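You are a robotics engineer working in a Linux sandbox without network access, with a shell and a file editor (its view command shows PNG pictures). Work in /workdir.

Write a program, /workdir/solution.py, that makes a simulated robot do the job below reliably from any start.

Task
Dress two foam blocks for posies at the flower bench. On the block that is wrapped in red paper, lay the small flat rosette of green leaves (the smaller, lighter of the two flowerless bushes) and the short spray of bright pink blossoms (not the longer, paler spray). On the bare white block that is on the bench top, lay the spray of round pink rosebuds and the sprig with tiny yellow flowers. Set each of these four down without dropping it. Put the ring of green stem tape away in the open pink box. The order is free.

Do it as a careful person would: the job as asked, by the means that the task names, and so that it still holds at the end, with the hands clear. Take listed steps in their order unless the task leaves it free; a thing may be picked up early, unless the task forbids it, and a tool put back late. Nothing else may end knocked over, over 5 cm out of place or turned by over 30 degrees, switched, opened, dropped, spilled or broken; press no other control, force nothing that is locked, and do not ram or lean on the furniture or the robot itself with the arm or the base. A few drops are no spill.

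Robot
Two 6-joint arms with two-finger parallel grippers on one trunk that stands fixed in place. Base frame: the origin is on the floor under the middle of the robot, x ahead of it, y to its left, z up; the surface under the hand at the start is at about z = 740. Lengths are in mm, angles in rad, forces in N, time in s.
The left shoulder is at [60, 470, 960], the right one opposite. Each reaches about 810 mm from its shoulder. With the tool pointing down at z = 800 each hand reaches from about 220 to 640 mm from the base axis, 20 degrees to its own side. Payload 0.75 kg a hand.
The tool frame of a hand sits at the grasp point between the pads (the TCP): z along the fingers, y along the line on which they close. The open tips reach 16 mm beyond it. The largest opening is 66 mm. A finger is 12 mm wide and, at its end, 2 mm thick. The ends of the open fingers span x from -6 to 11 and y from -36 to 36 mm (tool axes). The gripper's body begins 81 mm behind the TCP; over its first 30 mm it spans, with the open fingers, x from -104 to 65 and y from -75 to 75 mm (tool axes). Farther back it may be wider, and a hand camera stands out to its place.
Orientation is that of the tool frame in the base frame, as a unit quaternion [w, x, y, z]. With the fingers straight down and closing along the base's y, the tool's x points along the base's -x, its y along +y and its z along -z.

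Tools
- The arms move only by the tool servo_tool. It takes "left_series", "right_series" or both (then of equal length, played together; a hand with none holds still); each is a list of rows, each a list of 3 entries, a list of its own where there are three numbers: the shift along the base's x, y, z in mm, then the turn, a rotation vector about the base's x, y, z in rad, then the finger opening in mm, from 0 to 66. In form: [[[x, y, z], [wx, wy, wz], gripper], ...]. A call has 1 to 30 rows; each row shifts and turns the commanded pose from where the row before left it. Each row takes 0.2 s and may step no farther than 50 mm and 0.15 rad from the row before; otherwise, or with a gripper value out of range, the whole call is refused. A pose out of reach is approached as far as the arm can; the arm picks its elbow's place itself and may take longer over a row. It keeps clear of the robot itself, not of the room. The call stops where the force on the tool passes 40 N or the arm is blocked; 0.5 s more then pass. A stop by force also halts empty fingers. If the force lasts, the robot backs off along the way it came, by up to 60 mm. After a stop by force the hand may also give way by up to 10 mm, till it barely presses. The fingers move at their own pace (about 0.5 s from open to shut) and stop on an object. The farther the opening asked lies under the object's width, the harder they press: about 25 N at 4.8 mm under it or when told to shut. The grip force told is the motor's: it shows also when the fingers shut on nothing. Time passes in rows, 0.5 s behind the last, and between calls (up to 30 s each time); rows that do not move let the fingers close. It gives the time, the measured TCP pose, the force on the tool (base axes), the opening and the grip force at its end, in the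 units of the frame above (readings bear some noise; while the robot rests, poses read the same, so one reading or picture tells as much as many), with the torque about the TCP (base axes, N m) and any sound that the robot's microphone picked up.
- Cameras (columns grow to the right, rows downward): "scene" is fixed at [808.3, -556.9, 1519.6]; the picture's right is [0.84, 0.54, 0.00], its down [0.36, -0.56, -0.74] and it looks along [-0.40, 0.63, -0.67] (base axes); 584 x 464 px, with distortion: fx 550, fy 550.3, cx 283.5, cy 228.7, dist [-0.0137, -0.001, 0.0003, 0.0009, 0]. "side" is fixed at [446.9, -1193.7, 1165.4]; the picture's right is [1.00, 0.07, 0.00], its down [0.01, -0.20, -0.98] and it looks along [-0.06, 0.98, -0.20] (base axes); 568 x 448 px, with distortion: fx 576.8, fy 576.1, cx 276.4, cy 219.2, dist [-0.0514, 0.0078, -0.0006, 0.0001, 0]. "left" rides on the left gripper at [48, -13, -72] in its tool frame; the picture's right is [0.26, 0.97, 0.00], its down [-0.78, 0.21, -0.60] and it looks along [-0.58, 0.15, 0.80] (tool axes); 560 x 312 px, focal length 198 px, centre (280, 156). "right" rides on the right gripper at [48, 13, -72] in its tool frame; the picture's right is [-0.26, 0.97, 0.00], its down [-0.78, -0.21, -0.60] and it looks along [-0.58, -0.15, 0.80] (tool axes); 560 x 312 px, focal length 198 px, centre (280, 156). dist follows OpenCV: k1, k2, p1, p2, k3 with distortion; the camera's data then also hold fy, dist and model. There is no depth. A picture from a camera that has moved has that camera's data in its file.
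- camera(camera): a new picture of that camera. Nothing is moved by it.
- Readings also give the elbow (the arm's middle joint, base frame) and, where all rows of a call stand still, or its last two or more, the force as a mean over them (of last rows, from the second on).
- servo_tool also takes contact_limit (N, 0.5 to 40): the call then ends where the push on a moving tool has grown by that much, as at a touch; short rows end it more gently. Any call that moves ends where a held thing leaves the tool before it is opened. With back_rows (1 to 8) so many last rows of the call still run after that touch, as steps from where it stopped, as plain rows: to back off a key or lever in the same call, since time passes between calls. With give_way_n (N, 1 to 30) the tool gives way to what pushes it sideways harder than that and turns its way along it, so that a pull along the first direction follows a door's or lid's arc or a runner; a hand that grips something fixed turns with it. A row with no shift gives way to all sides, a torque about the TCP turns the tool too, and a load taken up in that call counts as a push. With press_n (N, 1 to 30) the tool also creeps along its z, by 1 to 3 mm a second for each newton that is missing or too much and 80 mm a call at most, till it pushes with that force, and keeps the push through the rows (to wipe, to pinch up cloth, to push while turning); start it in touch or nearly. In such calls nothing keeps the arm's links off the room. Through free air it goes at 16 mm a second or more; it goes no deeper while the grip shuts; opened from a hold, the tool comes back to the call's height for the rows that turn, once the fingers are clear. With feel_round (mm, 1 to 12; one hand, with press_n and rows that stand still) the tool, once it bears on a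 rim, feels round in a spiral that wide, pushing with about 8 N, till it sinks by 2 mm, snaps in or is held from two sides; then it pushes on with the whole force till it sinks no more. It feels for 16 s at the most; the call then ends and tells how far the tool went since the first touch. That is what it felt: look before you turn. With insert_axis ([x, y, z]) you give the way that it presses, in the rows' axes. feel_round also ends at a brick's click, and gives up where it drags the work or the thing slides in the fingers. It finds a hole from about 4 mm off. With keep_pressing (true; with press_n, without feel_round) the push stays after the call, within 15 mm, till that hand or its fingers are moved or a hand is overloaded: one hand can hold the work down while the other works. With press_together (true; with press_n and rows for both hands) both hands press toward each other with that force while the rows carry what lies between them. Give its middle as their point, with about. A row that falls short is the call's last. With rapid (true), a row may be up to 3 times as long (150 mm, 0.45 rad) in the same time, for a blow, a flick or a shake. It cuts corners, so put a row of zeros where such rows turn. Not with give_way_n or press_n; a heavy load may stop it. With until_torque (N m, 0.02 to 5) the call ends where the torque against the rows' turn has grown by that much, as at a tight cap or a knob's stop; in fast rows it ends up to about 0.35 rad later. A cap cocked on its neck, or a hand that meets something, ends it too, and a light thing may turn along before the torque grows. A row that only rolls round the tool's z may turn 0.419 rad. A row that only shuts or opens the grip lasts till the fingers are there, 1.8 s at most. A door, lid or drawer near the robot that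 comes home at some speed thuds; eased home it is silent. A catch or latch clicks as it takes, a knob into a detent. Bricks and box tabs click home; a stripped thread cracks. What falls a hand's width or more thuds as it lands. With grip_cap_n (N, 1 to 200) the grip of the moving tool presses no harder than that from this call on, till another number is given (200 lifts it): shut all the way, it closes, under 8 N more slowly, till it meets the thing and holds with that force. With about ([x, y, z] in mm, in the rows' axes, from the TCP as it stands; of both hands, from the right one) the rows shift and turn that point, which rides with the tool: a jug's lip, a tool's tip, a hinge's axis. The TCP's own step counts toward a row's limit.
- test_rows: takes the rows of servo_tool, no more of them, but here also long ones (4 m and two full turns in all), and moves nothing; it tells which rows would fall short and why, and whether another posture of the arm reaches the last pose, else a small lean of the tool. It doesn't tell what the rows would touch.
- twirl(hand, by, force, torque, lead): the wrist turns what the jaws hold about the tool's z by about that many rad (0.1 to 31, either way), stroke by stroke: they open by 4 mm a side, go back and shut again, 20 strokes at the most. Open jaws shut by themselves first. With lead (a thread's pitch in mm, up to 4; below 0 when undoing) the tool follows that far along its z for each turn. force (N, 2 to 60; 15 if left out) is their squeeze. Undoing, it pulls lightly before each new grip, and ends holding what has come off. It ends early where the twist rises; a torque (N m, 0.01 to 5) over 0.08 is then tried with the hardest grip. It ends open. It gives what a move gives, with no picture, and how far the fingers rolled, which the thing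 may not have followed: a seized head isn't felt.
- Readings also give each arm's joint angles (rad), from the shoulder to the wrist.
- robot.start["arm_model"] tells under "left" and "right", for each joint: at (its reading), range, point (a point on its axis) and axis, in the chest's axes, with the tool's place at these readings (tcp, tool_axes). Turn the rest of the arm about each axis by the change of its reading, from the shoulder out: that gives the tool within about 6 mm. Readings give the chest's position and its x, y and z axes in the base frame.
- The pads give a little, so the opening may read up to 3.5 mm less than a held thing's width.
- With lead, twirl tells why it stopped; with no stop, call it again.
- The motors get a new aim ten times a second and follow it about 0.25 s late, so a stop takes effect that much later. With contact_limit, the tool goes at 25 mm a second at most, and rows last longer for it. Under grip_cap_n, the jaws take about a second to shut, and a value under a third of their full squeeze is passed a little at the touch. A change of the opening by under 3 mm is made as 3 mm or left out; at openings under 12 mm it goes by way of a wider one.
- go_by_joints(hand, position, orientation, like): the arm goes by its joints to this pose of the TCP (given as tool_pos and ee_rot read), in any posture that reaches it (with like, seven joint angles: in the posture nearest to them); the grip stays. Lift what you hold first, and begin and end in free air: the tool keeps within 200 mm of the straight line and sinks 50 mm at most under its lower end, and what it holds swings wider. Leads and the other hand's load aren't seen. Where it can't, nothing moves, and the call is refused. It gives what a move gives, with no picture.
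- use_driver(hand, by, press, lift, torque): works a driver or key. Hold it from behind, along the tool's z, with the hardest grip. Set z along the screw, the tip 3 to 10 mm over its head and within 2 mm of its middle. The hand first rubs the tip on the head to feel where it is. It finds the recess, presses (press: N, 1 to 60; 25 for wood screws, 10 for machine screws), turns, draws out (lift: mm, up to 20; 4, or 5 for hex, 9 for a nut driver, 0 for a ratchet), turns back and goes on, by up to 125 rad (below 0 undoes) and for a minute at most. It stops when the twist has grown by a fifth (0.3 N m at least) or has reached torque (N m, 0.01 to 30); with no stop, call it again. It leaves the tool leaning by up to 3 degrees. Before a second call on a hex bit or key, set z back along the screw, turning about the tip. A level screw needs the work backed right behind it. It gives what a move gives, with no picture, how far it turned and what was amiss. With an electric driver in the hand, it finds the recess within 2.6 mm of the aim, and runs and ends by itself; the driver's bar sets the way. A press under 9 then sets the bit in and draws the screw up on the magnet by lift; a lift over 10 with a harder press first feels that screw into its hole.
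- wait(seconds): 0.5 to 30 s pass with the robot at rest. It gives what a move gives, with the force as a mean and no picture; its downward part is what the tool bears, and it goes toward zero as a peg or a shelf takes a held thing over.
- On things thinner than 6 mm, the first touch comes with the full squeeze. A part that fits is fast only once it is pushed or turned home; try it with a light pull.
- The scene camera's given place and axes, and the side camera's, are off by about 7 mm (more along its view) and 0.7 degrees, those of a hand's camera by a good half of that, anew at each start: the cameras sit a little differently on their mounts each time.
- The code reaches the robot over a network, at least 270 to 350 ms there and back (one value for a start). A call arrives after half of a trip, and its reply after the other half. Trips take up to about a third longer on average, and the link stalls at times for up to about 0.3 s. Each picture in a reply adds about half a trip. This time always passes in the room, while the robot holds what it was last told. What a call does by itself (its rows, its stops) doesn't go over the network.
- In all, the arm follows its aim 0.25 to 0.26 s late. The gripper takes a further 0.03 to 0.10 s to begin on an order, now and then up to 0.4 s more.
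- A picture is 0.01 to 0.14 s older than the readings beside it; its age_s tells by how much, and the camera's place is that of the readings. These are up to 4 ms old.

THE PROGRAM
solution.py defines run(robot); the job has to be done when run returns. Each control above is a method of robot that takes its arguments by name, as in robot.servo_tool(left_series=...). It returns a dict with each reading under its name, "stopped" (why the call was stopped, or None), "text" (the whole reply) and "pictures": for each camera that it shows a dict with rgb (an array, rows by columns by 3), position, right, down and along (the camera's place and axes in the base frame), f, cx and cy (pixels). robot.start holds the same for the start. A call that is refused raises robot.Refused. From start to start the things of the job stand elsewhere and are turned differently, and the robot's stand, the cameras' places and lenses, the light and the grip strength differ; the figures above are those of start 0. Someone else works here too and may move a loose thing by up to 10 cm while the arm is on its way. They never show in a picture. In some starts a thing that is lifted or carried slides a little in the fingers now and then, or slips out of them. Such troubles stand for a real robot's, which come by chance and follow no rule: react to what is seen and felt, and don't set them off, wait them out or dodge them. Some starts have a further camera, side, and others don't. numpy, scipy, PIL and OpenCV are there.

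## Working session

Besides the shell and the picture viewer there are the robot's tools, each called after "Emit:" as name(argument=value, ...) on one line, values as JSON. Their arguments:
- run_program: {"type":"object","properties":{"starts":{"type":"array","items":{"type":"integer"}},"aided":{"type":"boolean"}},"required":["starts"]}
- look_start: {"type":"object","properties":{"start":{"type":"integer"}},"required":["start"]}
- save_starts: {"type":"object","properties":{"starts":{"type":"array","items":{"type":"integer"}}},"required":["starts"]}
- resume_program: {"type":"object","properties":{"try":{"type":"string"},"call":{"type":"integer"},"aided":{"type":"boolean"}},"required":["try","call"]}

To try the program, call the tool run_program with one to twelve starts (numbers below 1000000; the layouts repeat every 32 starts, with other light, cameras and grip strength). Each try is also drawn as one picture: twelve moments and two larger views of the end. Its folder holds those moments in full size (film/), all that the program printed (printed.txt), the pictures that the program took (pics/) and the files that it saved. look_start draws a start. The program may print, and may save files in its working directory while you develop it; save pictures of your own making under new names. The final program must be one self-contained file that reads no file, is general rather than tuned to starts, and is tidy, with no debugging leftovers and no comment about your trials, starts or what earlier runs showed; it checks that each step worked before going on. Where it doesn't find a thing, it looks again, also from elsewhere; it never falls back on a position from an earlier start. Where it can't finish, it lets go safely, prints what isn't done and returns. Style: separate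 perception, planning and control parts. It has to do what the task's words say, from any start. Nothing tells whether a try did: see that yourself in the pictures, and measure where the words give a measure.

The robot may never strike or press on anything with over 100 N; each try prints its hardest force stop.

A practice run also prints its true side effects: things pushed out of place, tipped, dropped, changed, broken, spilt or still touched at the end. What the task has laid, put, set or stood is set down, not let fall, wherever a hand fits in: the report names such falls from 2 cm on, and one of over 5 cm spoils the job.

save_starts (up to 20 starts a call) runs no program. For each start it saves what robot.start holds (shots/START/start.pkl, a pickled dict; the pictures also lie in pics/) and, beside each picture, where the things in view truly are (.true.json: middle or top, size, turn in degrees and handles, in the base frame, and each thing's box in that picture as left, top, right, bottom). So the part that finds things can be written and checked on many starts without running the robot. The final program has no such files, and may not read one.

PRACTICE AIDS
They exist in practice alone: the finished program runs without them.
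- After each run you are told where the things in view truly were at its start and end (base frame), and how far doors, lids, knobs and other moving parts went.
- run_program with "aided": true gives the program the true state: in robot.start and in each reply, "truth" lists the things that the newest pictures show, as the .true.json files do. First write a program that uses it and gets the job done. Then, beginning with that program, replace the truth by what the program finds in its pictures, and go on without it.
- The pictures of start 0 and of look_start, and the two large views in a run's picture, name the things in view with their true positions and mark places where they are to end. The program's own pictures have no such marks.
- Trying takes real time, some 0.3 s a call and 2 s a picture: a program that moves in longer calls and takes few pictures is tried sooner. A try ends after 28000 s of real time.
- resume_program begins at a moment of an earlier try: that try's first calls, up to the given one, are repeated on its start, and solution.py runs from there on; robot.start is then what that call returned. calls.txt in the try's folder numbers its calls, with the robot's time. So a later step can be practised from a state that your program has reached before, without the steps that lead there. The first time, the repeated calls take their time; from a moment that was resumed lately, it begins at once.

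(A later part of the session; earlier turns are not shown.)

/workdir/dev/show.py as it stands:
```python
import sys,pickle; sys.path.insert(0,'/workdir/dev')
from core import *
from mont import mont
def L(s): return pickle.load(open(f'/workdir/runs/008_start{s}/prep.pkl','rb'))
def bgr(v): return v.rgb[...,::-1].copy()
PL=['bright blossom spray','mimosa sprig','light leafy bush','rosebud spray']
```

```bash
cd /workdir; cat parts/p6_arm.py parts/p7_job.py
```

```text
# ======================================================================================
# Control: moving one arm
# ======================================================================================

class Trouble(Exception):
    """A step that did not work out."""


class Arm:
    """Moves one arm to true poses, making up for its zero errors, sag and friction."""

    def __init__(self, robot, hand):
        self.robot, self.hand = robot, hand
        self.kinematics = Kinematics(robot.start, hand)
        self.calibration = Calibration(self.kinematics, robot.start, hand)
        self.reply = robot.start
        self.aim = self.kinematics.home
        self.opening = WIDE_OPEN

    def reading(self, name):
        return np.array(self.reply[f"{self.hand}_{name}"], float)

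    @property
    def joints(self):
        return self.reading("joint angles")[Kinematics.JOINTS]

    @property
    def gap(self):
        return float(self.reading("finger_gap"))

    @property
    def tool(self):
        return self.calibration.tool(self.joints)

    @property
    def holding(self):
        return self.opening == 0 and self.gap > 0.7

    def slack(self, tool):
        return self.kinematics.slack(self.calibration.joints_for(tool))

    @property
    def pressing(self):
        return self.reading("wrist_force")[2] > 14

    def _send(self, rows, **options):
        try:
            self.reply = self.robot.servo_tool(**{f"{self.hand}_series": rows}, **options)
        except self.robot.Refused as refusal:
            self.aim = self.kinematics.forward(self.joints)
            raise Trouble(f"a move was refused ({refusal})") from refusal

    def _still(self, count):
        return [[[0, 0, 0], [0, 0, 0], self.opening]] * count

    def follow(self, path, rest=1, **options):
        """Sends the aim along poses (as the motors read them); False if it didn't get through."""
        rows = []
        for pose in path:
            shift, turn = pose.p - self.aim.p, turn_between(self.aim.r, pose.r)
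            count = int(max(np.linalg.norm(shift) / 49, np.linalg.norm(turn) / 0.145)) + 1
            rows += [[(shift / count).tolist(), (turn / count).tolist(), self.opening]] * count
            self.aim = pose
        rows += self._still(rest)
        for first in range(0, len(rows), 30):
            self._send(rows[first:first + 30], **options)
            cut_short = self.reply["stopped"] or "out of reach" in self.reply["text"]
            if cut_short:
                if self.holding:        # if the load has gone, the fingers need time to shut
                    self._send(self._still(5))
                break
        measured = self.kinematics.forward(self.joints)
        if cut_short or not measured.is_near(self.aim, 50, 0.2):
            self.aim = measured
            return False
        return True

    def shift(self, shift, turn=(0.0, 0.0, 0.0), step=25.0, **options):
        shift, turn = np.asarray(shift, float), np.asarray(turn, float)
        count = int(max(np.linalg.norm(shift) / step, np.linalg.norm(turn) / 0.1)) + 1
        parts = np.arange(1, count + 1) / count
        return self.follow([Pose(self.aim.p + shift * part, rotation(turn * part) @ self.aim.r)
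                            for part in parts], **options)

    def toward(self, target, **options):
        """Moves straight by what is missing between the true pose and the target."""
        tool = self.tool
        return self.shift(target.p - tool.p, turn_between(tool.r, target.r), **options)

    def approach(self, stages, within=2.0):
        """Passes poses and closes in on the last, unless something is in the way.

        Tells how far off the tool stays.
        """
        for target in stages + stages[-1:] * 2:
            if not self.toward(target, step=9) or self.pressing:
                break
            if self.tool.is_near(stages[-1], within, 0.05):
                break
        return np.linalg.norm(stages[-1].p - self.tool.p)

    def _route(self, target, heights, load, step):
        """Aims that lead up, then by the joints over all things, then down to the target."""
        kinematics, here = self.kinematics, self.joints
        parts = np.linspace(0, 1, 201)[:, None]
        joints = here + (self.calibration.joints_for(target) - here) * parts
        outline = np.vstack([BODY_POINTS, finger_points(self.opening)[:36], load])
        clear = heights.clearance(np.array([self.calibration.tool(q).place(outline)
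                                            for q in joints]))
        lifts = uniform_filter1d(maximum_filter1d(np.maximum(HEADROOM - clear, 0), 71), 31)
        aimed = kinematics.inverse(self.aim)
        if aimed is not None:
            joints += wrapped(aimed - here) * (1 - parts)
        legs = [[(joints[0], lift) for lift in np.arange(0, lifts[0], 4.0)],
                list(zip(joints, lifts)),
                [(joints[-1], lift) for lift in np.arange(0, lifts[-1], 4.0)[::-1]]]
        for raised in (lambda q, lift: kinematics.forward(q).shifted(UP * lift), kinematics.raised):
            path = []
            for leg in filter(None, legs):
                poses = [raised(*point) for point in leg]
                path.append(poses[0])
                for pose in poses:
                    if pose is poses[-1] or not pose.is_near(path[-1], step, step / 310):
                        path.append(pose)
            if min(kinematics.slack(kinematics.inverse(pose)) for pose in path[1:]) > 0.03:
                break
        return path[1:]

    def swing(self, target, heights, load):
        """Travels to a pose with the hand and its load (points in the tool's frame) kept clear."""
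        if self.slack(target) < 0:
            return False
        for step in (35.0, 22.0, 14.0, 14.0):
            if self.follow(self._route(target, heights, load, step)):
                return True
            if len(load) and not self.holding:
                break
        return False

    def grip(self, opening, **options):
        self.opening = opening
        return self.follow([], rest=2, **options)

    def squeeze(self, force):
        self.grip(0, grip_cap_n=force)
        self.follow([], rest=3)

    def release(self, opening):
        """Opens the fingers little by little, so that what they squeeze springs back gently."""
        self.opening = opening
        gaps = np.arange(max(self.gap + 4, 13), min(self.gap + 26, opening), 4).tolist()
        self._send([[[0, 0, 0], [0, 0, 0], gap] for gap in gaps] + self._still(2))

    def look(self):
        picture = self.robot.camera(camera=self.hand)["pictures"][self.hand]
        view = View(picture, self.joints, self.gap)
        self.calibration.locate(view)
        return view


# ======================================================================================
# The job
# ======================================================================================

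# Poses from which each hand looks over its side of the bench: place, yaw, lean and its direction.
SURVEYS = {
    "left": [((400, 260, 980), -150, 20, -30), ((380, 150, 960), -60, 0, 0),
             ((330, 290, 1000), 0, 0, 0), ((380, 380, 960), 70, 20, -100),
             ((420, 330, 950), 110, 25, 30), ((560, 230, 960), -20, 10, -20)],
    "right": [((330, -130, 970), 50, 0, 0), ((300, -200, 950), 0, 0, 0),
              ((370, -130, 960), -70, 25, 60), ((330, -270, 980), 90, 15, -90),
              ((430, -190, 950), 170, 25, 20)],
}
AREAS = {"left": ((180, -130), (790, 730)), "right": ((180, -480), (560, 200))}
PARKING = {"left": (330, 430, 1020), "right": (330, -430, 1020)}
PLANT_GRIP, RING_GRIP = 9, 20

# A thing, where it goes, and the thing that is to go there after it.
Task = namedtuple("Task", "shape base follower")
TASKS = {
    "right": [Task(RING, BOX, None)],
    "left": [Task(BLOSSOMS, RED_BLOCK, ROSETTE), Task(ROSETTE, RED_BLOCK, None),
             Task(MIMOSA, WHITE_BLOCK, ROSEBUDS), Task(ROSEBUDS, WHITE_BLOCK, None)],
}
IN_SIGHT = {"right": [BOX, RING, RED_BLOCK], "left": [RED_BLOCK, WHITE_BLOCK, *PLANTS]}

# A thing in the hand: its pose in the tool's frame, the hold, and the tool's pose when taken.
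Load = namedtuple("Load", "shape in_hand hold taken_at")


class Blocked(Trouble):
    """A pose that the arm didn't get to."""


class NotFound(Trouble):
    """A thing that a search did not turn up."""


class Worker:
    """One arm with its camera; `poses` holds where the things were last seen."""

    def __init__(self, robot, hand, poses):
        self.arm, self.poses = Arm(robot, hand), poses
        self.load = None
        self.failed_spots = defaultdict(list)

    def heights(self, without=None):
        return Heights({shape: pose for shape, pose in self.poses.items() if shape is not without})

    def travel(self, target):
        if self.load is None:
            arrived = self.arm.swing(target, self.heights(), np.zeros((0, 3)))
        else:
            shape, in_hand = self.load[:2]
            arrived = self.arm.swing(target, self.heights(shape), in_hand.place(shape.points))
            self.check_hold()
        if not arrived:
            raise Blocked(f"the {self.arm.hand} arm can't get through")

    def check_hold(self):
        shape, in_hand = self.load[:2]
        self.poses[shape] = self.arm.tool @ in_hand
        if not self.arm.holding:
            self.load = None
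            self.arm.grip(WIDE_OPEN)
            raise Trouble(f"the {shape.name} slipped from the fingers")

    def park(self):
        self.travel(Pose(PARKING[self.arm.hand], tool_axes(0.0)))

    # Looking

    def look_from(self, target):
        """The view from a pose, in a list that stays empty if the arm doesn't get there."""
        try:
            self.travel(target)
        except Blocked:
            return []
        return [self.arm.look()]

    def survey(self, turn=0.0):
        targets = [Pose(place, tool_axes(*np.radians([yaw + turn, lean, toward])))
                   for place, yaw, lean, toward in SURVEYS[self.arm.hand]]
        return [view for target in targets for view in self.look_from(target)]

    def get_bearings(self):
        """Calibrates the arm and notes where the things are."""
        views = self.survey()
        for turn in (25, -25):
            if self.arm.calibration.start_from(views):
                break
            views += self.survey(turn)
        for shape in IN_SIGHT[self.arm.hand]:
            fit = self.identify(shape, views, AREAS[self.arm.hand], thorough=False)
            if fit and (shape.holds or fit.likeness > shape.certain):
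                self.poses[shape] = fit.pose

    def look_round(self, point, distance, sides, views=()):
        """Adds views of a point from some more sides (degrees)."""
        views = list(views)
        for side in sides:
            yaw = self.arm.kinematics.bearing(point) + np.radians(side)
            target = viewpoint(self.arm, point, yaw, distance, [view.tool for view in views])
            if target is not None:
                views += self.look_from(target)
        return views

    def singled_out(self, shape, views):
        return [singled_out(shape, view, self.poses) for view in views]

    def identify(self, shape, views, area, thorough=True):
        """The best fit of a thing in the views, if it is believable."""
        if not views:
            return None
        views = self.singled_out(shape, views)
        fits = [find(shape, views, area, self.poses.get(shape))]
        if thorough and shape in PLANTS and fits[0].likeness < shape.certain:
            fits += [fit for fit in find_tumbled(shape, views, area)
                     if fit.merit > fits[0].merit + 0.04]
        heights = self.heights(shape)
        fits = [fit for fit in fits if fit.likeness > PLAUSIBLE and fit.seen > 0.5
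                and is_borne(shape, fit.pose, heights)]
        return best_of(fits) if fits else None

    def examine(self, shape):
        """Finds a thing afresh, by a search if need be; returns close views of it."""
        for turn in (0, 30, -30, 60, -60):
            if shape in self.poses:
                spot = self.poses[shape].place(shape.middle)
                spot[2] = min(spot[2], BLOCK_TOP + 35)
                views = self.look_round(spot, 270 if shape.size else 235, (turn - 55, turn + 55))
                fit = self.identify(shape, views, around(spot, 140), thorough=False)
                if fit is None or fit.likeness < shape.certain:
                    views = self.look_round(spot, 300, (turn + 140, turn, turn - 140), views)
                    fit = self.identify(shape, views, around(spot, 200))
                if fit:
                    self.poses[shape] = fit.pose
                    if np.linalg.norm((fit.pose.place(shape.middle) - spot)[:2]) < 50:
                        return views
                    continue
                del self.poses[shape]
            fit = self.identify(shape, self.survey(turn), AREAS[self.arm.hand])
            if fit:
                self.poses[shape] = fit.pose
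        raise NotFound(f"the {shape.name} can't be found")

    # Handling

    def layout(self, shape, attitude, base, follower):
        if base is BOX:
            return BoxLayout(self.poses[base], self.heights(shape))
        if follower in self.poses and lies_on(follower, self.poses[follower], base, self.poses[base]):
            follower = None
        return BlockLayout(shape, attitude, base, self.poses[base], self.heights(shape), follower)

    def plan_taking(self, shape, layout):
        """The best grasp; holds that have failed count against themselves."""
        pose, heights = self.poses[shape], self.heights(shape)

        def best_among(holds):
            holds = [hold._replace(drawback=hold.drawback + 1.5 * sum(
                np.linalg.norm(spot - hold.spot) < 12 for spot in self.failed_spots[shape]))
                for hold in holds]
            return choose_grasp(self.arm, plan_grasps(self.arm, shape, pose, heights, holds),
                                pose, layout)

        grasp = best_among(shape.holds)
        if shape in PLANTS and (grasp is None or grasp.cost > 3):
            grasp = best_among(shape.holds + improvised_holds(shape, pose))
        if grasp is None:
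            raise Trouble(f"the {shape.name} is out of reach")
        return grasp

    def take(self, shape, base, follower):
        """Picks a thing up in a way that suits its place; returns its attitude there."""
        arm = self.arm
        views = self.singled_out(shape, self.examine(shape))
        pose = self.poses[shape]
        attitude = resting_attitude(pose)
        grasp = self.plan_taking(shape, self.layout(shape, attitude, base, follower))
        on_thing = pose.inverse() @ grasp.tool
        self.travel(backed(grasp.tool, HOVER))
        for distance in (42, 36):
            views += self.singled_out(shape, [arm.look()])
            if has_moved(shape, views[-1:], pose):
                self.withdraw()
                raise Trouble(f"the {shape.name} has moved")
            pose = self.poses[shape] = refine(shape, views, pose, shape.spread)[0]
            if distance < 40:
                arm.opening = grasp.hold.opening
            arm.toward(backed(pose @ on_thing, distance), step=15)
        self.failed_spots[shape].append(np.array(grasp.hold.spot))
        if arm.approach([backed(pose @ on_thing, distance) for distance in (21, 9, 0)]) > 8:
            self.withdraw()
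            raise Trouble(f"the fingers can't get round the {shape.name}")
        arm.squeeze(RING_GRIP if shape is RING else PLANT_GRIP)
        if not arm.holding:
            self.let_go(grasp.hold.opening)
            raise Trouble(f"the fingers missed the {shape.name}")
        self.load = Load(shape, arm.tool.inverse() @ pose, grasp.hold, arm.tool)
        arm.shift(UP * 40, step=10)
        self.check_hold()
        self.failed_spots[shape].pop()
        return attitude

    def is_there(self, base, above):
        """Checks on the base from above it, and from aside where the load hides it."""
        views = self.singled_out(base, [self.arm.look()])
        for side in (100, -100):
            aside = above.shifted(side * above.r[:, 1] * [1, 1, 0] + UP * 25)
            if seen_share(base, views, self.poses[base]) < 0.25 and self.arm.slack(aside) > 0.05:
                views += self.singled_out(base, self.look_from(aside))
        if has_moved(base, views, self.poses[base]):
            return False
        if not self.arm.tool.is_near(above, 60, 0.3):
            self.travel(above)
        return True

    def lay(self, base, follower, attitude):
        """Sets the held thing down on a block, or in the box, and lets go."""
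        arm, (shape, in_hand, hold, _) = self.arm, self.load
        opening = 18 if base is BOX else hold.opening
        for _ in range(5):
            layout = self.layout(shape, attitude, base, follower)
            tool = layout.best(arm, in_hand, opening).tool
            if tool is None:
                raise Trouble(f"the {base.name} is out of reach")
            above = tool.shifted(UP * layout.HOVER)
            self.travel(above)
            if self.is_there(base, above):
                break
            self.examine(base)
        else:
            raise Trouble(f"the {base.name} can't be made out")
        arm.toward(above.shifted(-UP * 15), step=15)
        self.lower(tool.shifted(-UP * layout.SINK), opening)

    def lower(self, tool, opening):
        for heights, within in (((30,), 6), ((12, 0), 3)):
            self.check_hold()
            missing = self.arm.approach([tool.shifted(UP * height) for height in heights], within)
        self.check_hold()
        if missing > 25:
            self.arm.shift(UP * 50)
            raise Trouble(f"something is in the way of the {self.load.shape.name}")
        self.let_go(opening)

    def put_back(self):
        """Returns what the hand still holds to where it was taken, or else sets it down here."""
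        try:
            self.travel(self.load.taken_at.shifted(UP * 70))
            self.lower(self.load.taken_at, self.load.hold.opening)
        except Trouble:
            if self.load:
                points = (self.arm.tool @ self.load.in_hand).place(self.load.shape.points)
                drop = self.heights(self.load.shape).clearance(points)
                self.arm.shift(-UP * max(drop, 0), step=5, contact_limit=15)
                self.check_hold()
                self.let_go(self.load.hold.opening)

    def let_go(self, opening):
        self.load = None
        self.arm.release(opening)
        self.withdraw()

    def withdraw(self):
        arm = self.arm
        arm.shift(-45 * arm.tool.r[:, 2], step=10, rest=0)
        arm.shift(UP * 50)
        arm.opening = WIDE_OPEN

    def is_placed(self, task):
        shape, base, _ = task
        views = self.examine(shape)
        if base not in self.poses or has_moved(base, self.singled_out(base, views), self.poses[base]):
            self.examine(base)
        return lies_on(shape, self.poses[shape], base, self.poses[base])

    def place(self, task):
        """Brings a thing to its place, with a few tries; tells whether it is there."""
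        shape, base, follower = task
        for _ in range(6):
            try:
                if base not in self.poses:
                    self.examine(base)
                self.lay(base, follower, self.take(shape, base, follower))
                if self.is_placed(task):
                    return True
            except Trouble as trouble:
                print(f"Setback: {trouble}.")
                if self.load:
                    attempt(self.put_back)
                if isinstance(trouble, NotFound):
                    break
        return False

    def work(self):
        """Does this hand's tasks, and again those that didn't hold; returns what is left."""
        tasks = pending = TASKS[self.arm.hand]
        attempt(self.get_bearings)
        for _ in range(3):
            for task in pending:
                self.place(task)
            pending = [task for task in tasks[::-1] if not attempt(self.is_placed, task)][::-1]
            if not pending:
                break
        attempt(self.park)
        return pending


def attempt(step, *arguments):
    try:
        return step(*arguments)
    except Trouble as trouble:
        print(f"Setback: {trouble}.")
        return None


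def run(robot):
    poses = {}
    undone = [task for hand in TASKS for task in Worker(robot, hand, poses).work()]
    for shape, base, _ in undone:
        print(f"Not done: the {shape.name} is not at the {base.name}.")
```

```bash
cd /workdir; cat dev/spy.py dev/lg.sh dev/mk.sh dev/ev.py; ls runs
```

```text
"""Practice wrapper: logs steps, truth and views while core.run works."""
import sys,os,pickle,time,functools; sys.path.insert(0,'/workdir/dev')
import core
from core import *
NAME={BLOSSOMS:'bright blossom spray',MIMOSA:'mimosa sprig',ROSETTE:'light leafy bush',ROSEBUDS:'rosebud spray',RED_BLOCK:'wrapped foam block',WHITE_BLOCK:'foam block',BOX:'gift box',RING:'green stem tape'}
SHORT={v:k.name.split()[0] for k,v in NAME.items()}
class TimeUp(BaseException):pass
VERBOSE=0;LIMIT=800;CALLS=[];LOG=[];T={};N=[0,0.0];EV=[]
def log(*a):LOG.append(f'{N[0]:3d} t{N[1]:.0f} '+' '.join(str(x) for x in a))
def f0(v):return ','.join(f'{x:.0f}' for x in v)
def tv(t):return np.array([*t['centre'],t['yaw'],t['tilt']],float)
class Spy:
    def __init__(s,r):s.r=r;s.start=r.start;s.Refused=r.Refused;s.held=None;s.note(r.start)
    def note(s,r):
        N[1]=r.get('t',N[1])
        for t in r.get('truth',[]):
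            n=t['name']
            if n in SHORT:
                v=tv(t);o=T.get(n)
                if o is not None and n!=s.held and (np.abs(v-o)[:3].max()>2.5 or abs((v[3]-o[3]+180)%360-180)>3 and n!='green stem tape'):log('  ~',SHORT[n],f0(o),'->',f0(v))
                T[n]=v
    def servo_tool(s,**k):
        r=s.r.servo_tool(**k);N[0]+=1;s.note(r)
        if r['stopped']:log('  STOP',r['stopped'][:90])
        if 'thud' in r['text']:log('  THUD')
        for l in r['text'].split('\n'):
            if 'reach' in l or 'short' in l:log('  SHORT',l[:170])
        CALLS.append((N[0],k,{a:b for a,b in r.items() if a not in('pictures','truth')},dict(T)))
        if N[1]>LIMIT:raise TimeUp()
        return r
    def camera(s,**k):
        r=s.r.camera(**k);N[0]+=1;s.note(r);return r
def wrap(cls,name,after=None,before=None):
    f=getattr(cls,name)
    @functools.wraps(f)
    def g(*a,**k):
        if before:before(*a,**k)
        try:r=f(*a,**k)
        except Trouble as e:log('!',name,e);raise
        if after:after(r,*a,**k)
        return r
    setattr(cls,name,g)
def run(robot,job=None,drop=0):
    spy=Spy(robot);rng=np.random.default_rng(int(abs(robot.start['left_tool_pos'][0]*10+robot.start['right_tool_pos'][1]*10)))
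    def ident(r,w,sh,views,area,thorough=True):
        EV.append(('identify',N[0],sh.name,[strip(v) for v in views],r,dict(T),dict(area=area,poses={k.name:v for k,v in w.poses.items()},thorough=thorough)))
        if len(views)>2 or r is None or r.likeness<sh.certain+.03 or VERBOSE:log('identify',sh.name,len(views),None if r is None else f'L{r.likeness:.2f} seen{r.seen:.1f} at {f0(r.pose.p)} y{np.degrees(r.pose.yaw):.0f} t{np.degrees(np.arccos(r.pose.r[2,2])):.0f}','true',f0(T.get(NAME[sh],[])))
    def strip(v):
        v=copy(v);v.maps={};return v
    wrap(Worker,'identify',ident)
    def mv(r,sh,V,p):
        EV.append(('moved',N[0],sh.name,[strip(v) for v in V],p,dict(T)))
        if r or VERBOSE:f=sighting(sh,V,p,SLID);log(' moved?',sh.name,r,f'n{len(V)} L{likeness(sh,V,p):.2f}>{f.likeness:.2f} seen{f.seen:.2f} d{sh.distance(p,f.pose):.0f}')
    wrap(core,'has_moved',mv)
    wrap(Calibration,'start_from',lambda r,c,v:log('calibrated',r,f'{c.doubt:.2f}',c.errors[6:9].round(1),c.errors[12].round(1)))
    wrap(Worker,'plan_taking',lambda g,w,sh,lay:log('grasp',sh.name,f'hold{f0(g.hold.spot)} c{g.cost:.1f} lean{np.degrees(np.arccos(-g.tool.r[2,2])):.0f} slack{w.arm.slack(g.tool):.2f} side{g.tool.local(w.poses[sh].p)[0]:.0f}'))
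    wrap(Arm,'approach',lambda r,a,t,*_:(r>4.5 or a.pressing) and log(' approach',f0(a.tool.p-t[-1].p),'z',f'{a.tool.p[2]:.0f}','F',f0(a.reading('wrist_force'))))
    wrap(Arm,'follow',lambda r,a,*_,**k:r or log(' RESYNC'))
    wrap(Arm,'swing',lambda r,a,t,*_:(not a.tool.is_near(t,35,0.15)) and log(' swing off',f0(a.tool.p-t.p)))
    wrap(Arm,'squeeze',lambda r,a,f:log(' squeeze',f'gap{a.gap:.1f}'))
    def hold(w):
        sh,ih=w.load[:2];n=NAME[sh];spy.held=n
        if n in T and VERBOSE:
            t=w.arm.tool;log(' held',f0(t.local(T[n][:3])),f'y{T[n][3]-np.degrees((t@ih).yaw):.0f} t{T[n][4]:.0f} z{T[n][2]:.0f} gap{w.arm.gap:.1f}')
        if not w.arm.holding:spy.held=None;log('LOST',n)
    wrap(Worker,'check_hold',None,hold)
    def letgo(w,o):
        s=''
        if w.load:
            p=w.arm.tool@w.load.in_hand;b=[b for b in(RED_BLOCK,WHITE_BLOCK,BOX) if b in w.poses and np.linalg.norm(w.poses[b].p[:2]-p.p[:2])<90]
            if b:s='plan '+f0(w.poses[b[0]].local(p.p))+f' y{np.degrees(wrapped(p.yaw-w.poses[b[0]].yaw)):.0f}'
        log('let go',f'gap{w.arm.gap:.1f}',f0(T.get(spy.held,[])),s);spy.held=None
    wrap(Worker,'let_go',None,letgo)
    def placed(r,w,task):
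        s='';sh,base,_=task
        if NAME[sh] in T and NAME[base] in T:
            a,b=T[NAME[sh]],T[NAME[base]];s='true '+f0(yawed(-np.radians(b[3]))@(a[:3]-b[:3]))+f' t{a[4]:.0f}'
        p=w.poses[sh];log('PLACED',sh.name,r,'est',f0(w.poses[base].local(p.p)),f'y{np.degrees(wrapped(p.yaw-w.poses[base].yaw)):.0f} t{np.degrees(np.arccos(p.r[2,2])):.0f}',s)
    wrap(Worker,'is_placed',placed)
    for n in('take','lay','examine'):wrap(Worker,n)
    if drop:
        done=set();follow=Arm.follow;lay=Worker.lay;armed=[0]
        def lay2(w,*a):
            sh=w.load.shape
            if sh not in done and rng.random()<drop:armed[0]=1
            done.add(sh);return lay(w,*a)
        def follow2(a,path,*r,**k):
            if armed[0] and a.holding and len(path)>3:
                armed[0]=0;n=int(rng.integers(1,len(path)));follow(a,path[:n]);log('DROP at',f0(a.tool.p));spy.held=None
                a.grip(66);a.opening=0;a._send(a._still(7));a.aim=a.kinematics.forward(a.joints);return False
            return follow(a,path,*r,**k)
        Worker.lay=lay2;Arm.follow=follow2
    try:(job or core.run)(spy)
    except TimeUp:log('TIME UP');print('time up')
    finally:
        import resource;log('rss',resource.getrusage(0).ru_maxrss//1024)
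        pickle.dump(CALLS,open('calls.pkl','wb'))
        open('log.txt','w').write('\n'.join(LOG)+'\n');pickle.dump(EV,open('ev.pkl','wb'))
# lg.sh run from to
awk -v a=${2:-0} -v b=${3:-9999} '$1>=a && $1<=b' /workdir/runs/$1/log.txt | grep -vE 'calibrated|RESYNC|rss' | awk '{$2="";printf "%s | ", $0} END{print ""}' | sed 's/  */ /g; s/yellow sprig/ys/g; s/rosebud spray/rb/g; s/blossom spray/bs/g; s/leaf rosette/lr/g; s/tape ring/tr/g; s/identify/id/g; s/slipped from the fingers/slipped/g; s/stopped in row//'
cd /workdir; cat parts/p*.py > dev/core.py
import sys,pickle; sys.path.insert(0,'/workdir/dev')
from show import *
def load(run): return pickle.load(open(f'/workdir/runs/{run}/ev.pkl','rb'))
SH={s.name:s for s in (ROSETTE,ROSEBUDS,MIMOSA,BLOSSOMS,RING,RED_BLOCK,WHITE_BLOCK,BOX)}
def draw(v,sh=None,pose=None,col=(0,255,255)):
    im=bgr(v)
    if pose is not None:
        for p in v.project(pose.place(sh.points)):
            if np.abs(p).max()<2000:cv2.circle(im,(int(round(p[0])),int(round(p[1]))),0,col,-1)
    return im
def crop(v,im,p,r=105,out=280):
    c=v.project(np.array(p));d=v.pose.local(np.array(p))[2];R=r*v.focal/d
    M=np.array([[out/2/R,0,out/2-c[0]*out/2/R],[0,out/2/R,out/2-c[1]*out/2/R]])
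    return cv2.warpAffine(im,M,(out,out),flags=cv2.INTER_CUBIC),M
def over(v,p,items=(),r=105,out=280,im=None):
    im,M=crop(v,bgr(v) if im is None else im,p,r,out)
    for sh,pose,col in items:
        for q in v.project(pose.place(sh.points))@M[:,:2].T+M[:,2]:
            if np.abs(q).max()<2000:cv2.circle(im,(int(round(q[0])),int(round(q[1]))),1,col,-1)
    return im
def D(n):return pickle.load(open(n if '/' in n else f'/workdir/dev/ds/{n}.pkl','rb'))
003_start1
004_start1
004_start5
005_start1
006_start1
007_start1
008_start0
008_start1
008_start2
008_start3
008_start4
008_start6
008_start7
008_start9
009_start1
009_start3
010_start4
011_start1
012_start1
013_start0
013_start2
013_start3
013_start4
013_start5
013_start6
014_start2
015_start10
015_start11
015_start12
015_start13
015_start14
015_start15
015_start2
015_start3
015_start4
015_start7
015_start8
015_start9
016_start48
016_start49
016_start50
016_start51
016_start52
016_start53
016_start54
016_start55
017_start24
017_start25
017_start26
017_start27
017_start28
017_start29
017_start30
017_start31
```

```bash
cd /workdir; for s in 24 25; do echo == $s; sh dev/lg.sh 017_start$s; done
```

```text
== 24
10 id pink box 5 L0.77 seen4.3 at 423,-223,740 y1 t0 true 420,-220,788,-90,0 | 10 id tr 5 L0.79 seen3.1 at 290,-199,740 y7 t0 true 286,-196,746,-170,0 | 10 id red block 5 L0.91 seen2.7 at 347,58,740 y68 t0 true 344,63,761,67,0 | 14 grasp tr hold-41,-9,7 c0.2 lean0 slack0.40 side-1 | 25 ~ tape 286,-196,746,-170,0 -> 287,-201,746,-176,0 | 26 squeeze gap7.5 | 27 ~ tape 287,-201,746,-176,0 -> 281,-209,773,-176,1 | 28 DROP at 441,-203,959 | 29 ~ tape 410,-225,933,25,14 -> 412,-223,750,25,0 | 29 THUD | 30 swing off -2,-3,53 | 30 LOST green stem tape | 31 ! check_hold the tr slipped | 31 ! lay the tr slipped | 35 ! plan_taking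 the tr is out of reach | 35 ! take the tr is out of reach | 39 ! plan_taking the tr is out of reach | 39 ! take the tr is out of reach | 43 ! plan_taking the tr is out of reach | 43 ! take the tr is out of reach | 47 ! plan_taking the tr is out of reach | 47 ! take the tr is out of reach | 51 ! plan_taking the tr is out of reach | 51 ! take the tr is out of reach | 55 PLACED tr True est -8,-2,4 y-11 t0 true 3,-8,-38 t0 | 68 id red block 6 L0.94 seen2.3 at 343,61,740 y68 t0 true 344,63,761,67,0 | 68 id white block 6 L0.84 seen3.3 at 437,240,740 y89 t0 true 440,240,763,-90,0 | 68 id bs 6 L0.74 seen3.2 at 735,265,739 y0 t2 true 735,269,766,-90,9 | 68 id lr 6 L0.98 seen3.2 at 289,307,742 y168 t2 true 292,305,766,-8,2 | 68 id ys 6 L0.89 seen2.3 at 584,61,741 y0 t9 true 590,68,759,-91,33 | 68 id rb 6 L0.89 seen2.5 at 350,506,741 y-52 t3 true 354,513,756,-42,26 | 72 grasp bs hold-47,8,50 c1.0 lean24 slack0.15 side24 | 82 ~ blossom 735,269,766,-90,9 -> 735,264,766,-102,9 | 83 squeeze gap12.7 | 84 ~ blossom 736,264,766,-102,9 -> 729,266,776,-102,12 | 85 DROP at 295,66,887 | 86 ~ blossom 345,62,862,-95,10 -> 349,57,805,-89,6 | 87 LOST bright bs | 88 ! check_hold the bs slipped | 88 ! lay the bs slipped | 92 grasp bs hold-47,8,50 c0.1 lean6 slack0.62 side39 | 101 ~ blossom 349,57,805,-89,6 -> 350,55,805,-94,6 | 102 squeeze gap13.3 | 103 ~ blossom 350,57,804,-94,6 -> 348,62,823,-94,5 | 110 let go gap9.8 327,67,803,-88,7 plan -6,15,39 y-60 | 111 ~ blossom 327,67,803,-88,7 -> 328,66,808,-89,8 | 112 ~ blossom 328,66,808,-89,8 -> 325,72,807,-88,8 | 117 PLACED bs True est -2,19,39 y-67 t1 true -2,17,46 t8 | 121 grasp lr hold15,47,27 c0.0 lean0 slack0.37 side-47 | 131 squeeze gap46.0 | 132 ~ leaf 292,304,766,-9,2 -> 287,309,797,-9,4 | 133 DROP at 259,268,846 | 134 ~ leaf 288,308,844,-9,4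 -> 271,343,766,-32,2 | 135 swing off -148,169,-29 | 135 LOST light leafy bush | 136 ! check_hold the lr slipped | 136 ! lay the lr slipped | 140 grasp lr hold15,47,27 c1.5 lean22 slack0.52 side-55 | 150 squeeze gap47.8 | 151 ~ leaf 271,344,766,-32,2 -> 264,346,798,-32,3 | 161 ~ blossom 323,73,805,-89,8 -> 323,70,802,-89,9 | 162 ~ blossom 323,70,802,-89,9 -> 323,70,799,-89,9 | 162 let go gap47.8 382,60,807,167,16 plan 9,-37,39 y-84 | 163 ~ leaf 382,60,807,167,16 -> 384,59,816,173,24 | 163 ~ red 340,67,756,67,0 -> 340,68,759,67,0 | 163 ~ blossom 323,70,799,-89,9 -> 323,69,807,-88,9 | 164 ~ leaf 384,59,816,173,24 -> 373,57,825,170,10 | 164 ~ blossom 323,69,807,-88,9 -> 321,68,810,-89,9 | 165 ~ leaf 373,57,825,170,10 -> 389,63,813,171,13 | 165 ~ blossom 321,68,810,-89,9 -> 322,71,807,-89,8 | 169 PLACED lr True est 15,-37,51 y-80 t11 true 15,-47,52 t13 | 173 grasp ys hold10,55,33 c1.2 lean27 slack0.20 side-38 | 183 squeeze gap13.7 | 184 ~ yellow 590,68,759,-90,33 -> 588,70,778,-85,37 | 185 DROP at 556,149,839 | 186 ~ yellow 566,98,832,-71,31 -> 568,94,756,-67,24 | 187 swing off 177,-147,-49 | 187 LOST mimosa sprig | 188 ! check_hold the ys slipped | 188 ! lay the ys slipped | 192 grasp ys hold10,55,33 c0.4 lean13 slack0.27 side-44 | 202 squeeze gap13.0 | 203 ~ yellow 568,94,756,-66,24 -> 565,97,771,-63,24 | 209 let go gap9.4 422,263,802,-35,25 plan 15,20,41 y-36 | 216 PLACED ys True est 19,15,41 y-33 t6 true -22,-19,39 t28 | 220 grasp rb hold-48,-51,20 c0.9 lean6 slack0.35 side-67 | 230 squeeze gap36.1 | 231 ~ rosebud 353,512,757,-44,27 -> 346,512,790,-44,26 | 237 ~ yellow 421,263,802,-37,28 -> 422,263,807,-41,28 | 237 let go gap27.8 467,248,821,36,42 plan 10,-29,42 y-60 | 238 ~ rosebud 467,248,821,36,42 -> 470,256,802,39,38 | 238 ~ white 440,242,761,-90,0 -> 443,241,763,-90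,0 | 238 ~ yellow 422,263,807,-41,28 -> 424,267,802,-39,28 | 244 id rb 2 L0.60 seen1.9 at 465,251,779 y25 t22 true 468,258,802,39,38 | 250 id rb 5 L0.62 seen4.3 at 463,252,785 y26 t22 true 468,258,802,39,38 | 250 PLACED rb True est 13,-26,45 y-63 t22 true -15,27,39 t38 | 254 id rb 2 L0.57 seen1.7 at 463,253,784 y27 t22 true 468,258,802,39,38 | 260 id rb 5 L0.60 seen4.2 at 463,253,784 y27 t21 true 468,258,802,39,38 | 260 PLACED rb True est 14,-26,44 y-62 t21 true -15,27,39 t38 | 264 PLACED ys True est 26,14,41 y-35 t7 true -26,-19,39 t28 | 268 PLACED lr True est 16,-37,50 y-80 t11 true 15,-47,52 t13 | 272 PLACED bs True est -4,22,40 y-67 t1 true -3,18,46 t8 | 
== 25
10 id pink box 5 L0.81 seen3.6 at 422,-306,740 y10 t0 true 422,-303,788,-170,0 | 10 id tr 5 L0.78 seen4.2 at 279,-141,740 y-1 t0 true 277,-142,746,3,0 | 10 id red block 5 L0.84 seen2.6 at 354,32,740 y-24 t0 true 347,32,761,-23,0 | 14 grasp tr hold28,31,7 c0.0 lean0 slack0.61 side-1 | 25 ~ tape 277,-142,746,3,0 -> 281,-142,746,7,0 | 26 squeeze gap7.5 | 27 ~ tape 281,-142,746,7,0 -> 277,-149,769,7,2 | 33 let go gap7.5 422,-305,761,16,14 plan -3,-2,15 y-3 | 34 ~ tape 422,-305,761,16,14 -> 422,-304,750,17,0 | 40 PLACED tr True est 2,-1,2 y-10 t0 true 0,1,-38 t0 | 44 PLACED tr True est 1,-2,3 y-12 t0 true 0,1,-38 t0 | 57 id red block 6 L0.82 seen1.7 at 342,36,740 y-23 t0 true 347,32,761,-23,0 | 57 id white block 6 L0.85 seen3.0 at 419,236,739 y91 t0 true 425,234,763,-89,0 | 57 id bs 6 L0.76 seen3.0 at 728,270,739 y1 t3 true 735,269,766,-90,9 | 57 id lr 6 L0.96 seen2.2 at 275,286,741 y89 t1 true 277,283,766,-90,2 | 57 id ys 6 L0.86 seen2.4 at 585,66,739 y5 t7 true 593,67,759,-87,32 | 57 id rb 6 L0.89 seen2.4 at 446,448,737 y-110 t2 true 457,447,756,-100,26 | 61 grasp bs hold-47,8,50 c0.8 lean24 slack0.19 side24 | 71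 ~ blossom 735,269,766,-90,9 -> 736,263,766,-100,9 | 72 squeeze gap12.1 | 73 ~ blossom 736,262,766,-100,9 -> 730,267,774,-101,13 | 80 let go gap8.3 342,49,813,173,16 plan -5,16,37 y-60 | 81 ~ blossom 342,49,813,173,16 -> 333,53,800,162,2 | 82 ~ blossom 333,53,800,162,2 -> 335,59,804,169,10 | 87 PLACED bs True est -21,15,34 y-79 t12 true -21,21,43 t10 | 91 grasp lr hold15,47,27 c0.1 lean6 slack0.35 side-49 | 101 squeeze gap47.8 | 102 ~ leaf 278,283,766,-89,2 -> 272,289,795,-89,3 | 108 ~ blossom 334,59,804,168,10 -> 334,56,800,166,2 | 110 ~ blossom 333,58,799,166,2 -> 327,64,796,165,8 | 111 let go gap47.8 371,19,816,51,21 plan 23,-5,36 y-108 | 112 ~ leaf 371,19,816,51,21 -> 360,21,816,50,12 | 118 id lr 2 L0.95 seen1.8 at 359,27,787 y-132 t15 true 361,21,816,52,12 | 118 PLACED lr True est 19,-1,47 y-108 t15 true 18,-4,55 t12 | 122 grasp ys hold10,55,33 c1.0 lean22 slack0.20 side41 | 132 squeeze gap12.4 | 133 ~ yellow 592,68,759,-89,33 -> 584,73,772,-89,35 | 135 DROP at 403,254,885 | 136 ~ yellow 462,252,876,19,29 -> 464,245,800,9,23 | 137 swing off 42,-37,-6 | 137 LOST mimosa sprig | 138 ! check_hold the ys slipped | 138 ! lay the ys slipped | 142 grasp ys hold10,55,33 c0.0 lean0 slack0.70 side-52 | 152 squeeze gap13.3 | 153 ~ yellow 465,245,800,11,24 -> 459,252,824,15,22 | 160 let go gap9.4 405,256,803,-29,23 plan 16,21,41 y-36 | 167 PLACED ys True est 18,18,41 y-31 t6 true -22,-17,39 t23 | 171 grasp rb hold-48,-51,20 c1.0 lean0 slack0.43 side66 | 181 squeeze gap37.7 | 182 ~ rosebud 456,447,757,-102,27 -> 447,446,781,-102,25 | 183 DROP at 483,330,880 | 184 ~ rosebud 460,264,876,-154,25 -> 472,292,816,-165,78 | 185 swing off 8,77,-3 | 185 LOST rb | 186 ! check_hold the rb slipped | 186 ! lay the rb slipped | 191 id rb 2 L0.65 seen2.0 at 459,276,776 y-161 t43 true 472,292,816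,-165,78 | 197 id rb 5 L0.66 seen5.0 at 459,281,802 y-161 t55 true 472,292,816,-165,78 | 197 grasp rb hold4,24,12 c0.7 lean6 slack0.68 side-5 | 208 squeeze gap15.5 | 209 ~ rosebud 472,292,816,-166,78 -> 467,294,839,-165,77 | 209 ~ white 422,235,763,-88,0 -> 419,235,763,-86,0 | 209 ~ yellow 404,256,802,-28,23 -> 401,255,802,-26,23 | 216 ~ yellow 401,255,802,-26,23 -> 402,254,797,-26,23 | 216 let go gap9.2 423,237,855,109,80 plan 11,15,102 y19 | 217 ~ rosebud 423,237,855,109,80 -> 403,248,828,118,56 | 217 ~ yellow 402,254,797,-26,23 -> 402,253,802,-28,24 | 223 PLACED rb True est 16,27,70 y16 t32 true -14,-17,65 t56 | 227 PLACED rb True est 15,28,69 y16 t30 true -14,-17,65 t56 | 231 PLACED ys True est 14,21,42 y-30 t4 true -20,-18,39 t24 | 235 id lr 2 L0.94 seen1.8 at 361,27,787 y-131 t16 true 361,21,816,52,12 | 235 PLACED lr True est 20,-0,47 y-108 t16 true 18,-4,55 t12 | 239 PLACED bs False est -31,25,25 y-81 t17 true -30,22,35 t8 | 243 grasp bs hold-47,8,50 c0.3 lean6 slack0.69 side-36 | 253 squeeze gap12.9 | 254 ~ leaf 363,18,815,52,11 -> 375,17,807,43,2 | 254 ~ blossom 328,63,798,165,6 -> 321,69,820,167,4 | 255 ~ leaf 375,17,807,43,2 -> 380,10,807,37,2 | 260 ~ leaf 380,10,807,37,2 -> 382,4,809,33,6 | 260 let go gap7.8 334,17,824,-108,33 plan -5,-19,41 y12 | 261 ~ leaf 382,4,809,33,6 -> 383,1,807,33,2 | 261 ~ blossom 334,17,824,-108,33 -> 336,22,818,-104,28 | 267 PLACED bs True est 5,-24,50 y12 t17 true -9,-11,57 t28 | 271 PLACED rb True est 20,26,72 y11 t29 true -14,-17,65 t56 | 275 PLACED ys True est 14,22,42 y-30 t5 true -20,-18,39 t24 | 279 id lr 2 L0.95 seen1.8 at 378,4,780 y-149 t3 true 383,1,807,33,2 | 279 PLACED lr True est 45,-15,40 y-125 t3 true 42,-13,46 t2 | 283 PLACED bs True est 6,-23,53 y13 t19 true -9,-11,57 t28 | 
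```

```bash
cd /workdir; for s in 30 31; do echo == $s; sh dev/lg.sh 017_start$s; done
```

```text
== 30
10 id pink box 5 L0.81 seen3.6 at 365,-262,740 y-3 t0 true 362,-261,788,177,0 | 10 id tr 5 L0.80 seen4.8 at 370,-123,741 y1 t0 true 367,-123,746,-100,0 | 10 id red block 5 L0.84 seen2.0 at 403,82,740 y-2 t0 true 399,80,761,-1,0 | 14 grasp tr hold42,0,7 c0.1 lean0 slack0.46 side-1 | 23 ~ tape 367,-123,746,-100,0 -> 367,-128,746,-94,0 | 24 squeeze gap7.4 | 25 ~ tape 367,-128,746,-94,0 -> 360,-135,764,-94,3 | 27 DROP at 345,-240,937 | 28 ~ tape 371,-264,912,40,12 -> 370,-263,750,39,0 | 28 THUD | 29 LOST green stem tape | 30 ! check_hold the tr slipped | 30 ! lay the tr slipped | 34 ! plan_taking the tr is out of reach | 34 ! take the tr is out of reach | 38 ! plan_taking the tr is out of reach | 38 ! take the tr is out of reach | 42 ! plan_taking the tr is out of reach | 42 ! take the tr is out of reach | 46 ! plan_taking the tr is out of reach | 46 ! take the tr is out of reach | 50 ! plan_taking the tr is out of reach | 50 ! take the tr is out of reach | 54 PLACED tr True est 7,-2,6 y1 t0 true -8,2,-38 t0 | 67 id red block 6 L0.90 seen2.5 at 404,79,740 y-1 t0 true 399,80,761,-1,0 | 67 id white block 6 L0.84 seen3.1 at 442,232,740 y85 t0 true 436,231,763,-95,0 | 67 id bs 6 L0.77 seen3.5 at 744,266,740 y1 t2 true 735,269,766,-90,9 | 67 id lr 6 L0.97 seen1.4 at 287,236,741 y177 t3 true 281,234,766,0,2 | 67 id ys 6 L0.91 seen2.2 at 593,63,739 y0 t8 true 590,68,759,-91,33 | 67 id rb 6 L0.89 seen3.0 at 416,435,738 y-135 t2 true 412,434,756,-124,26 | 71 grasp bs hold-47,8,50 c1.2 lean25 slack0.15 side-23 | 81 squeeze gap13.3 | 82 ~ blossom 736,268,767,-90,9 -> 728,270,773,-90,8 | 89 let go gap9.6 396,96,807,-151,10 plan -5,14,38 y-60 | 91 ~ blossom 397,97,806,-151,8 -> 399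,107,807,-145,9 | 96 PLACED bs True est -3,24,38 y-54 t0 true -0,27,46 t9 | 100 grasp lr hold15,47,27 c0.0 lean0 slack0.50 side-47 | 110 squeeze gap46.2 | 111 ~ leaf 282,234,766,1,2 -> 278,240,794,1,5 | 112 DROP at 291,168,912 | 113 ~ leaf 319,203,908,-21,3 -> 308,183,766,5,2 | 114 swing off -121,76,28 | 114 LOST light leafy bush | 115 ! check_hold the lr slipped | 115 ! lay the lr slipped | 120 grasp lr hold0,-8,42 c2.4 lean0 slack0.60 side-8 | 130 squeeze gap25.2 | 131 ~ leaf 306,182,766,5,2 -> 298,200,766,-16,2 | 131 STOP  6 (left hand): the held thing left the tool; the commanded pose is now the | 131 LOST light leafy bush | 132 ! check_hold the lr slipped | 132 ! take the lr slipped | 136 grasp lr hold15,47,27 c0.0 lean0 slack0.55 side-47 | 146 squeeze gap46.2 | 147 ~ leaf 299,200,766,-15,2 -> 294,208,791,-15,5 | 153 ~ blossom 399,106,807,-144,9 -> 396,106,809,-144,10 | 153 let go gap46.2 425,44,812,-141,6 plan 30,-35,45 y36 | 154 ~ leaf 425,44,812,-141,6 -> 427,39,808,-141,5 | 154 ~ blossom 396,106,809,-144,10 -> 399,106,808,-144,9 | 160 PLACED lr True est 31,-40,44 y38 t6 true 28,-40,47 t5 | 164 grasp ys hold10,55,33 c1.4 lean27 slack0.17 side-38 | 174 squeeze gap13.7 | 175 ~ yellow 590,67,759,-91,33 -> 586,71,772,-84,34 | 182 let go gap8.5 421,254,804,-39,27 plan 15,19,43 y-36 | 189 PLACED ys True est 18,16,41 y-33 t5 true -21,-18,39 t28 | 193 grasp rb hold-48,-51,20 c0.7 lean0 slack0.49 side-65 | 203 squeeze gap35.5 | 204 ~ rosebud 412,434,757,-124,27 -> 405,433,783,-124,25 | 205 DROP at 480,275,888 | 206 ~ rosebud 534,312,887,-9,26 -> 476,402,766,60,157 | 206 ~ yellow 420,253,802,-42,28 -> 417,254,804,-16,28 | 207 swing off 23,102,11 | 207 LOST rb | 208 ! check_hold the rb slipped | 208 ! lay the rb slipped | 212 id rb 2 None true 476,402,766,60,157 | 218 id rb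 5 L0.59 seen3.9 at 476,409,786 y-22 t148 true 476,402,766,60,157 | 222 id rb 2 L0.64 seen2.0 at 474,413,783 y-25 t139 true 476,402,766,60,157 | 228 id rb 5 L0.63 seen5.0 at 472,417,777 y-28 t134 true 476,402,766,60,157 | 228 grasp rb hold-32,-5,23 c3.0 lean0 slack0.67 side24 | 235 ~ rosebud 477,401,766,62,160 -> 481,397,766,66,162 | 236 ~ rosebud 481,397,766,66,162 -> 484,393,766,68,159 | 239 ~ rosebud 483,394,764,67,160 -> 482,396,758,83,148 | 240 squeeze gap26.3 | 241 ~ rosebud 482,396,758,83,148 -> 470,397,775,79,147 | 243 moved? white block True n1 L0.62>0.84 seen0.33 d15 | 252 ~ white 437,231,762,-94,0 -> 436,230,759,-94,0 | 252 ~ yellow 417,251,800,-20,24 -> 414,249,793,-21,26 | 253 ~ white 436,230,759,-94,0 -> 435,230,756,-94,0 | 253 ~ yellow 414,249,793,-21,26 -> 413,250,785,-18,25 | 254 let go gap15.9 431,233,807,-131,168 plan -20,-5,77 y43 | 255 ~ rosebud 431,233,807,-131,168 -> 426,242,807,-124,165 | 255 ~ white 435,230,755,-94,0 -> 432,232,756,-94,0 | 255 ~ yellow 413,249,784,-19,27 -> 403,256,786,-20,26 | 256 ~ rosebud 426,242,807,-124,165 -> 415,248,817,-142,157 | 256 ~ white 432,232,756,-94,0 -> 422,238,762,-95,0 | 256 ~ yellow 403,256,786,-20,26 -> 392,265,800,-22,23 | 265 id rb 2 L0.68 seen1.0 at 385,251,772 y136 t35 true 415,248,819,-142,157 | 271 id rb 5 L0.73 seen2.4 at 391,243,851 y-62 t140 true 415,248,819,-142,157 | 271 moved? white block True n5 L0.40>0.77 seen3.37 d18 | 275 PLACED rb True est 2,36,111 y-148 t140 true -9,-8,56 t157 | 279 id rb 2 L0.76 seen0.9 at 391,241,850 y-63 t145 true 415,248,819,-142,157 | 279 PLACED rb True est 0,36,110 y-148 t145 true -9,-8,56 t157 | 283 PLACED ys True est 20,28,42 y-20 t6 true -24,-32,39 t23 | 287 PLACED lr True est 30,-39,43 y38 t6 true 28,-40,47 t5 | 291 PLACED bs True est -3,24,39 y-54 t0 true -1,29,46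 t9 | 
== 31
10 id pink box 5 L0.83 seen3.4 at 355,-269,740 y13 t0 true 354,-270,788,103,0 | 10 id tr 5 L0.75 seen4.7 at 362,-90,740 y9 t0 true 362,-90,746,91,0 | 10 id red block 5 L0.90 seen2.8 at 412,47,740 y-88 t0 true 411,47,761,-88,0 | 14 grasp tr hold-41,9,7 c0.0 lean0 slack0.43 side-0 | 23 ~ tape 362,-90,746,91,0 -> 363,-85,746,97,0 | 24 squeeze gap7.8 | 25 ~ tape 364,-85,746,97,0 -> 358,-93,764,97,2 | 32 let go gap7.8 355,-274,762,-19,14 plan -3,-2,16 y-124 | 33 ~ tape 355,-274,762,-19,14 -> 356,-273,750,-19,0 | 39 PLACED tr True est -1,-4,1 y-11 t0 true -3,-1,-38 t0 | 43 PLACED tr True est -0,-4,1 y-15 t0 true -3,-1,-38 t0 | 56 id red block 6 L0.92 seen2.1 at 413,57,740 y-88 t0 true 411,47,761,-88,0 | 56 id white block 6 L0.84 seen3.2 at 438,252,740 y91 t0 true 440,240,763,-90,0 | 56 id bs 6 L0.74 seen3.0 at 734,279,739 y0 t1 true 735,269,766,-90,9 | 56 id lr 6 L0.95 seen2.2 at 280,293,740 y89 t2 true 277,283,766,-90,2 | 56 id ys 6 L0.89 seen2.4 at 590,76,741 y2 t8 true 591,68,759,-90,32 | 56 id rb 6 L0.88 seen1.9 at 478,424,752 y-171 t28 true 491,406,766,-158,15 | 60 grasp bs hold-47,8,50 c0.9 lean24 slack0.18 side23 | 71 ~ blossom 735,269,766,-90,9 -> 737,261,766,-103,9 | 72 squeeze gap12.6 | 73 ~ blossom 737,261,766,-103,9 -> 731,263,780,-105,15 | 81 let go gap8.1 399,34,810,-75,17 plan 7,-15,39 y120 | 82 ~ blossom 399,34,810,-75,17 -> 398,25,800,-80,2 | 83 ~ blossom 398,25,800,-80,2 -> 394,24,800,-84,2 | 88 PLACED bs True est 25,-17,34 y94 t9 true 21,-19,39 t2 | 92 grasp lr hold15,47,27 c0.0 lean0 slack0.26 side47 | 102 squeeze gap45.6 | 103 ~ leaf 278,282,766,-90,2 -> 274,289,797,-90,3 | 104 DROP at 306,245,866 | 105 ~ leaf 343,270,866,-24,4 -> 317,276,786,-34,23 | 106 ~ leaf 317,276,786,-34,23 -> 313,286,785,-37,25 | 106 swing off -161,127,-12 | 106 LOST light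 leafy bush | 107 ! check_hold the lr slipped | 107 ! lay the lr slipped | 111 grasp lr hold15,47,27 c1.5 lean8 slack0.21 side45 | 122 squeeze gap45.4 | 123 ~ leaf 314,284,785,-36,25 -> 313,289,818,-36,24 | 136 ~ red 412,46,761,-87,0 -> 412,46,758,-87,0 | 136 ~ blossom 394,23,800,-84,2 -> 394,23,795,-84,2 | 136 let go gap44.0 429,77,812,154,12 plan -24,21,39 y60 | 137 ~ leaf 429,77,812,154,12 -> 423,82,812,158,17 | 138 ~ leaf 423,82,812,158,17 -> 425,73,814,158,10 | 138 ~ red 412,46,758,-87,0 -> 412,46,761,-87,0 | 138 ~ blossom 392,22,795,-82,2 -> 393,21,798,-82,3 | 143 PLACED lr True est -26,12,49 y64 t11 true -26,14,54 t10 | 147 grasp ys hold10,55,33 c1.2 lean22 slack0.19 side40 | 157 squeeze gap14.0 | 158 ~ yellow 591,68,759,-91,32 -> 586,71,772,-88,33 | 159 DROP at 604,136,908 | 160 ~ yellow 597,67,902,-85,34 -> 596,64,758,-78,33 | 160 THUD | 161 swing off 225,-172,21 | 161 LOST mimosa sprig | 162 ! check_hold the ys slipped | 162 ! lay the ys slipped | 163 SHORT left hand out of reach, approached as far as the arm can: row 18 (row 18: the arm is stretched; short by 2.0 mm and 0.07 rad) | 167 grasp ys hold10,55,33 c0.5 lean17 slack0.19 side-45 | 177 squeeze gap14.8 | 178 ~ yellow 597,64,759,-76,35 -> 595,68,775,-74,36 | 184 let go gap10.1 422,263,805,-32,27 plan 14,19,42 y-36 | 185 ~ yellow 422,263,805,-32,27 -> 422,262,802,-33,28 | 191 PLACED ys True est 18,14,41 y-31 t5 true -22,-20,39 t28 | 195 grasp rb hold-48,-51,20 c2.3 lean13 slack0.43 side56 | 204 ~ rosebud 491,406,766,-158,15 -> 485,409,767,-164,17 | 205 squeeze gap37.8 | 206 ~ rosebud 484,409,769,-166,18 -> 474,408,792,-165,21 | 207 DROP at 521,474,852 | 208 ~ rosebud 477,408,854,-165,21 -> 464,411,758,-173,36 | 209 swing off 32,199,-30 | 209 LOST rb | 210 ! check_hold the rb slipped | 210 ! lay the rb slipped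 | 214 grasp rb hold4,24,12 c0.9 lean6 slack0.40 side-20 | 224 squeeze gap17.6 | 225 ~ rosebud 465,411,758,-173,36 -> 460,413,784,-168,46 | 232 let go gap9.2 450,206,804,-146,35 plan -33,-5,47 y108 | 233 ~ rosebud 450,206,804,-146,35 -> 449,204,801,-152,24 | 233 ~ yellow 423,261,800,-31,25 -> 418,263,802,-37,23 | 239 PLACED rb True est -35,-6,47 y105 t1 true 34,6,38 t24 | 243 PLACED rb True est -35,-6,47 y105 t4 true 34,6,38 t24 | 247 PLACED ys True est 15,23,41 y-40 t8 true -25,-25,39 t23 | 251 PLACED lr True est -27,12,49 y64 t12 true -26,14,54 t10 | 255 PLACED bs True est 28,-18,33 y96 t11 true 24,-20,38 t4 | 
```

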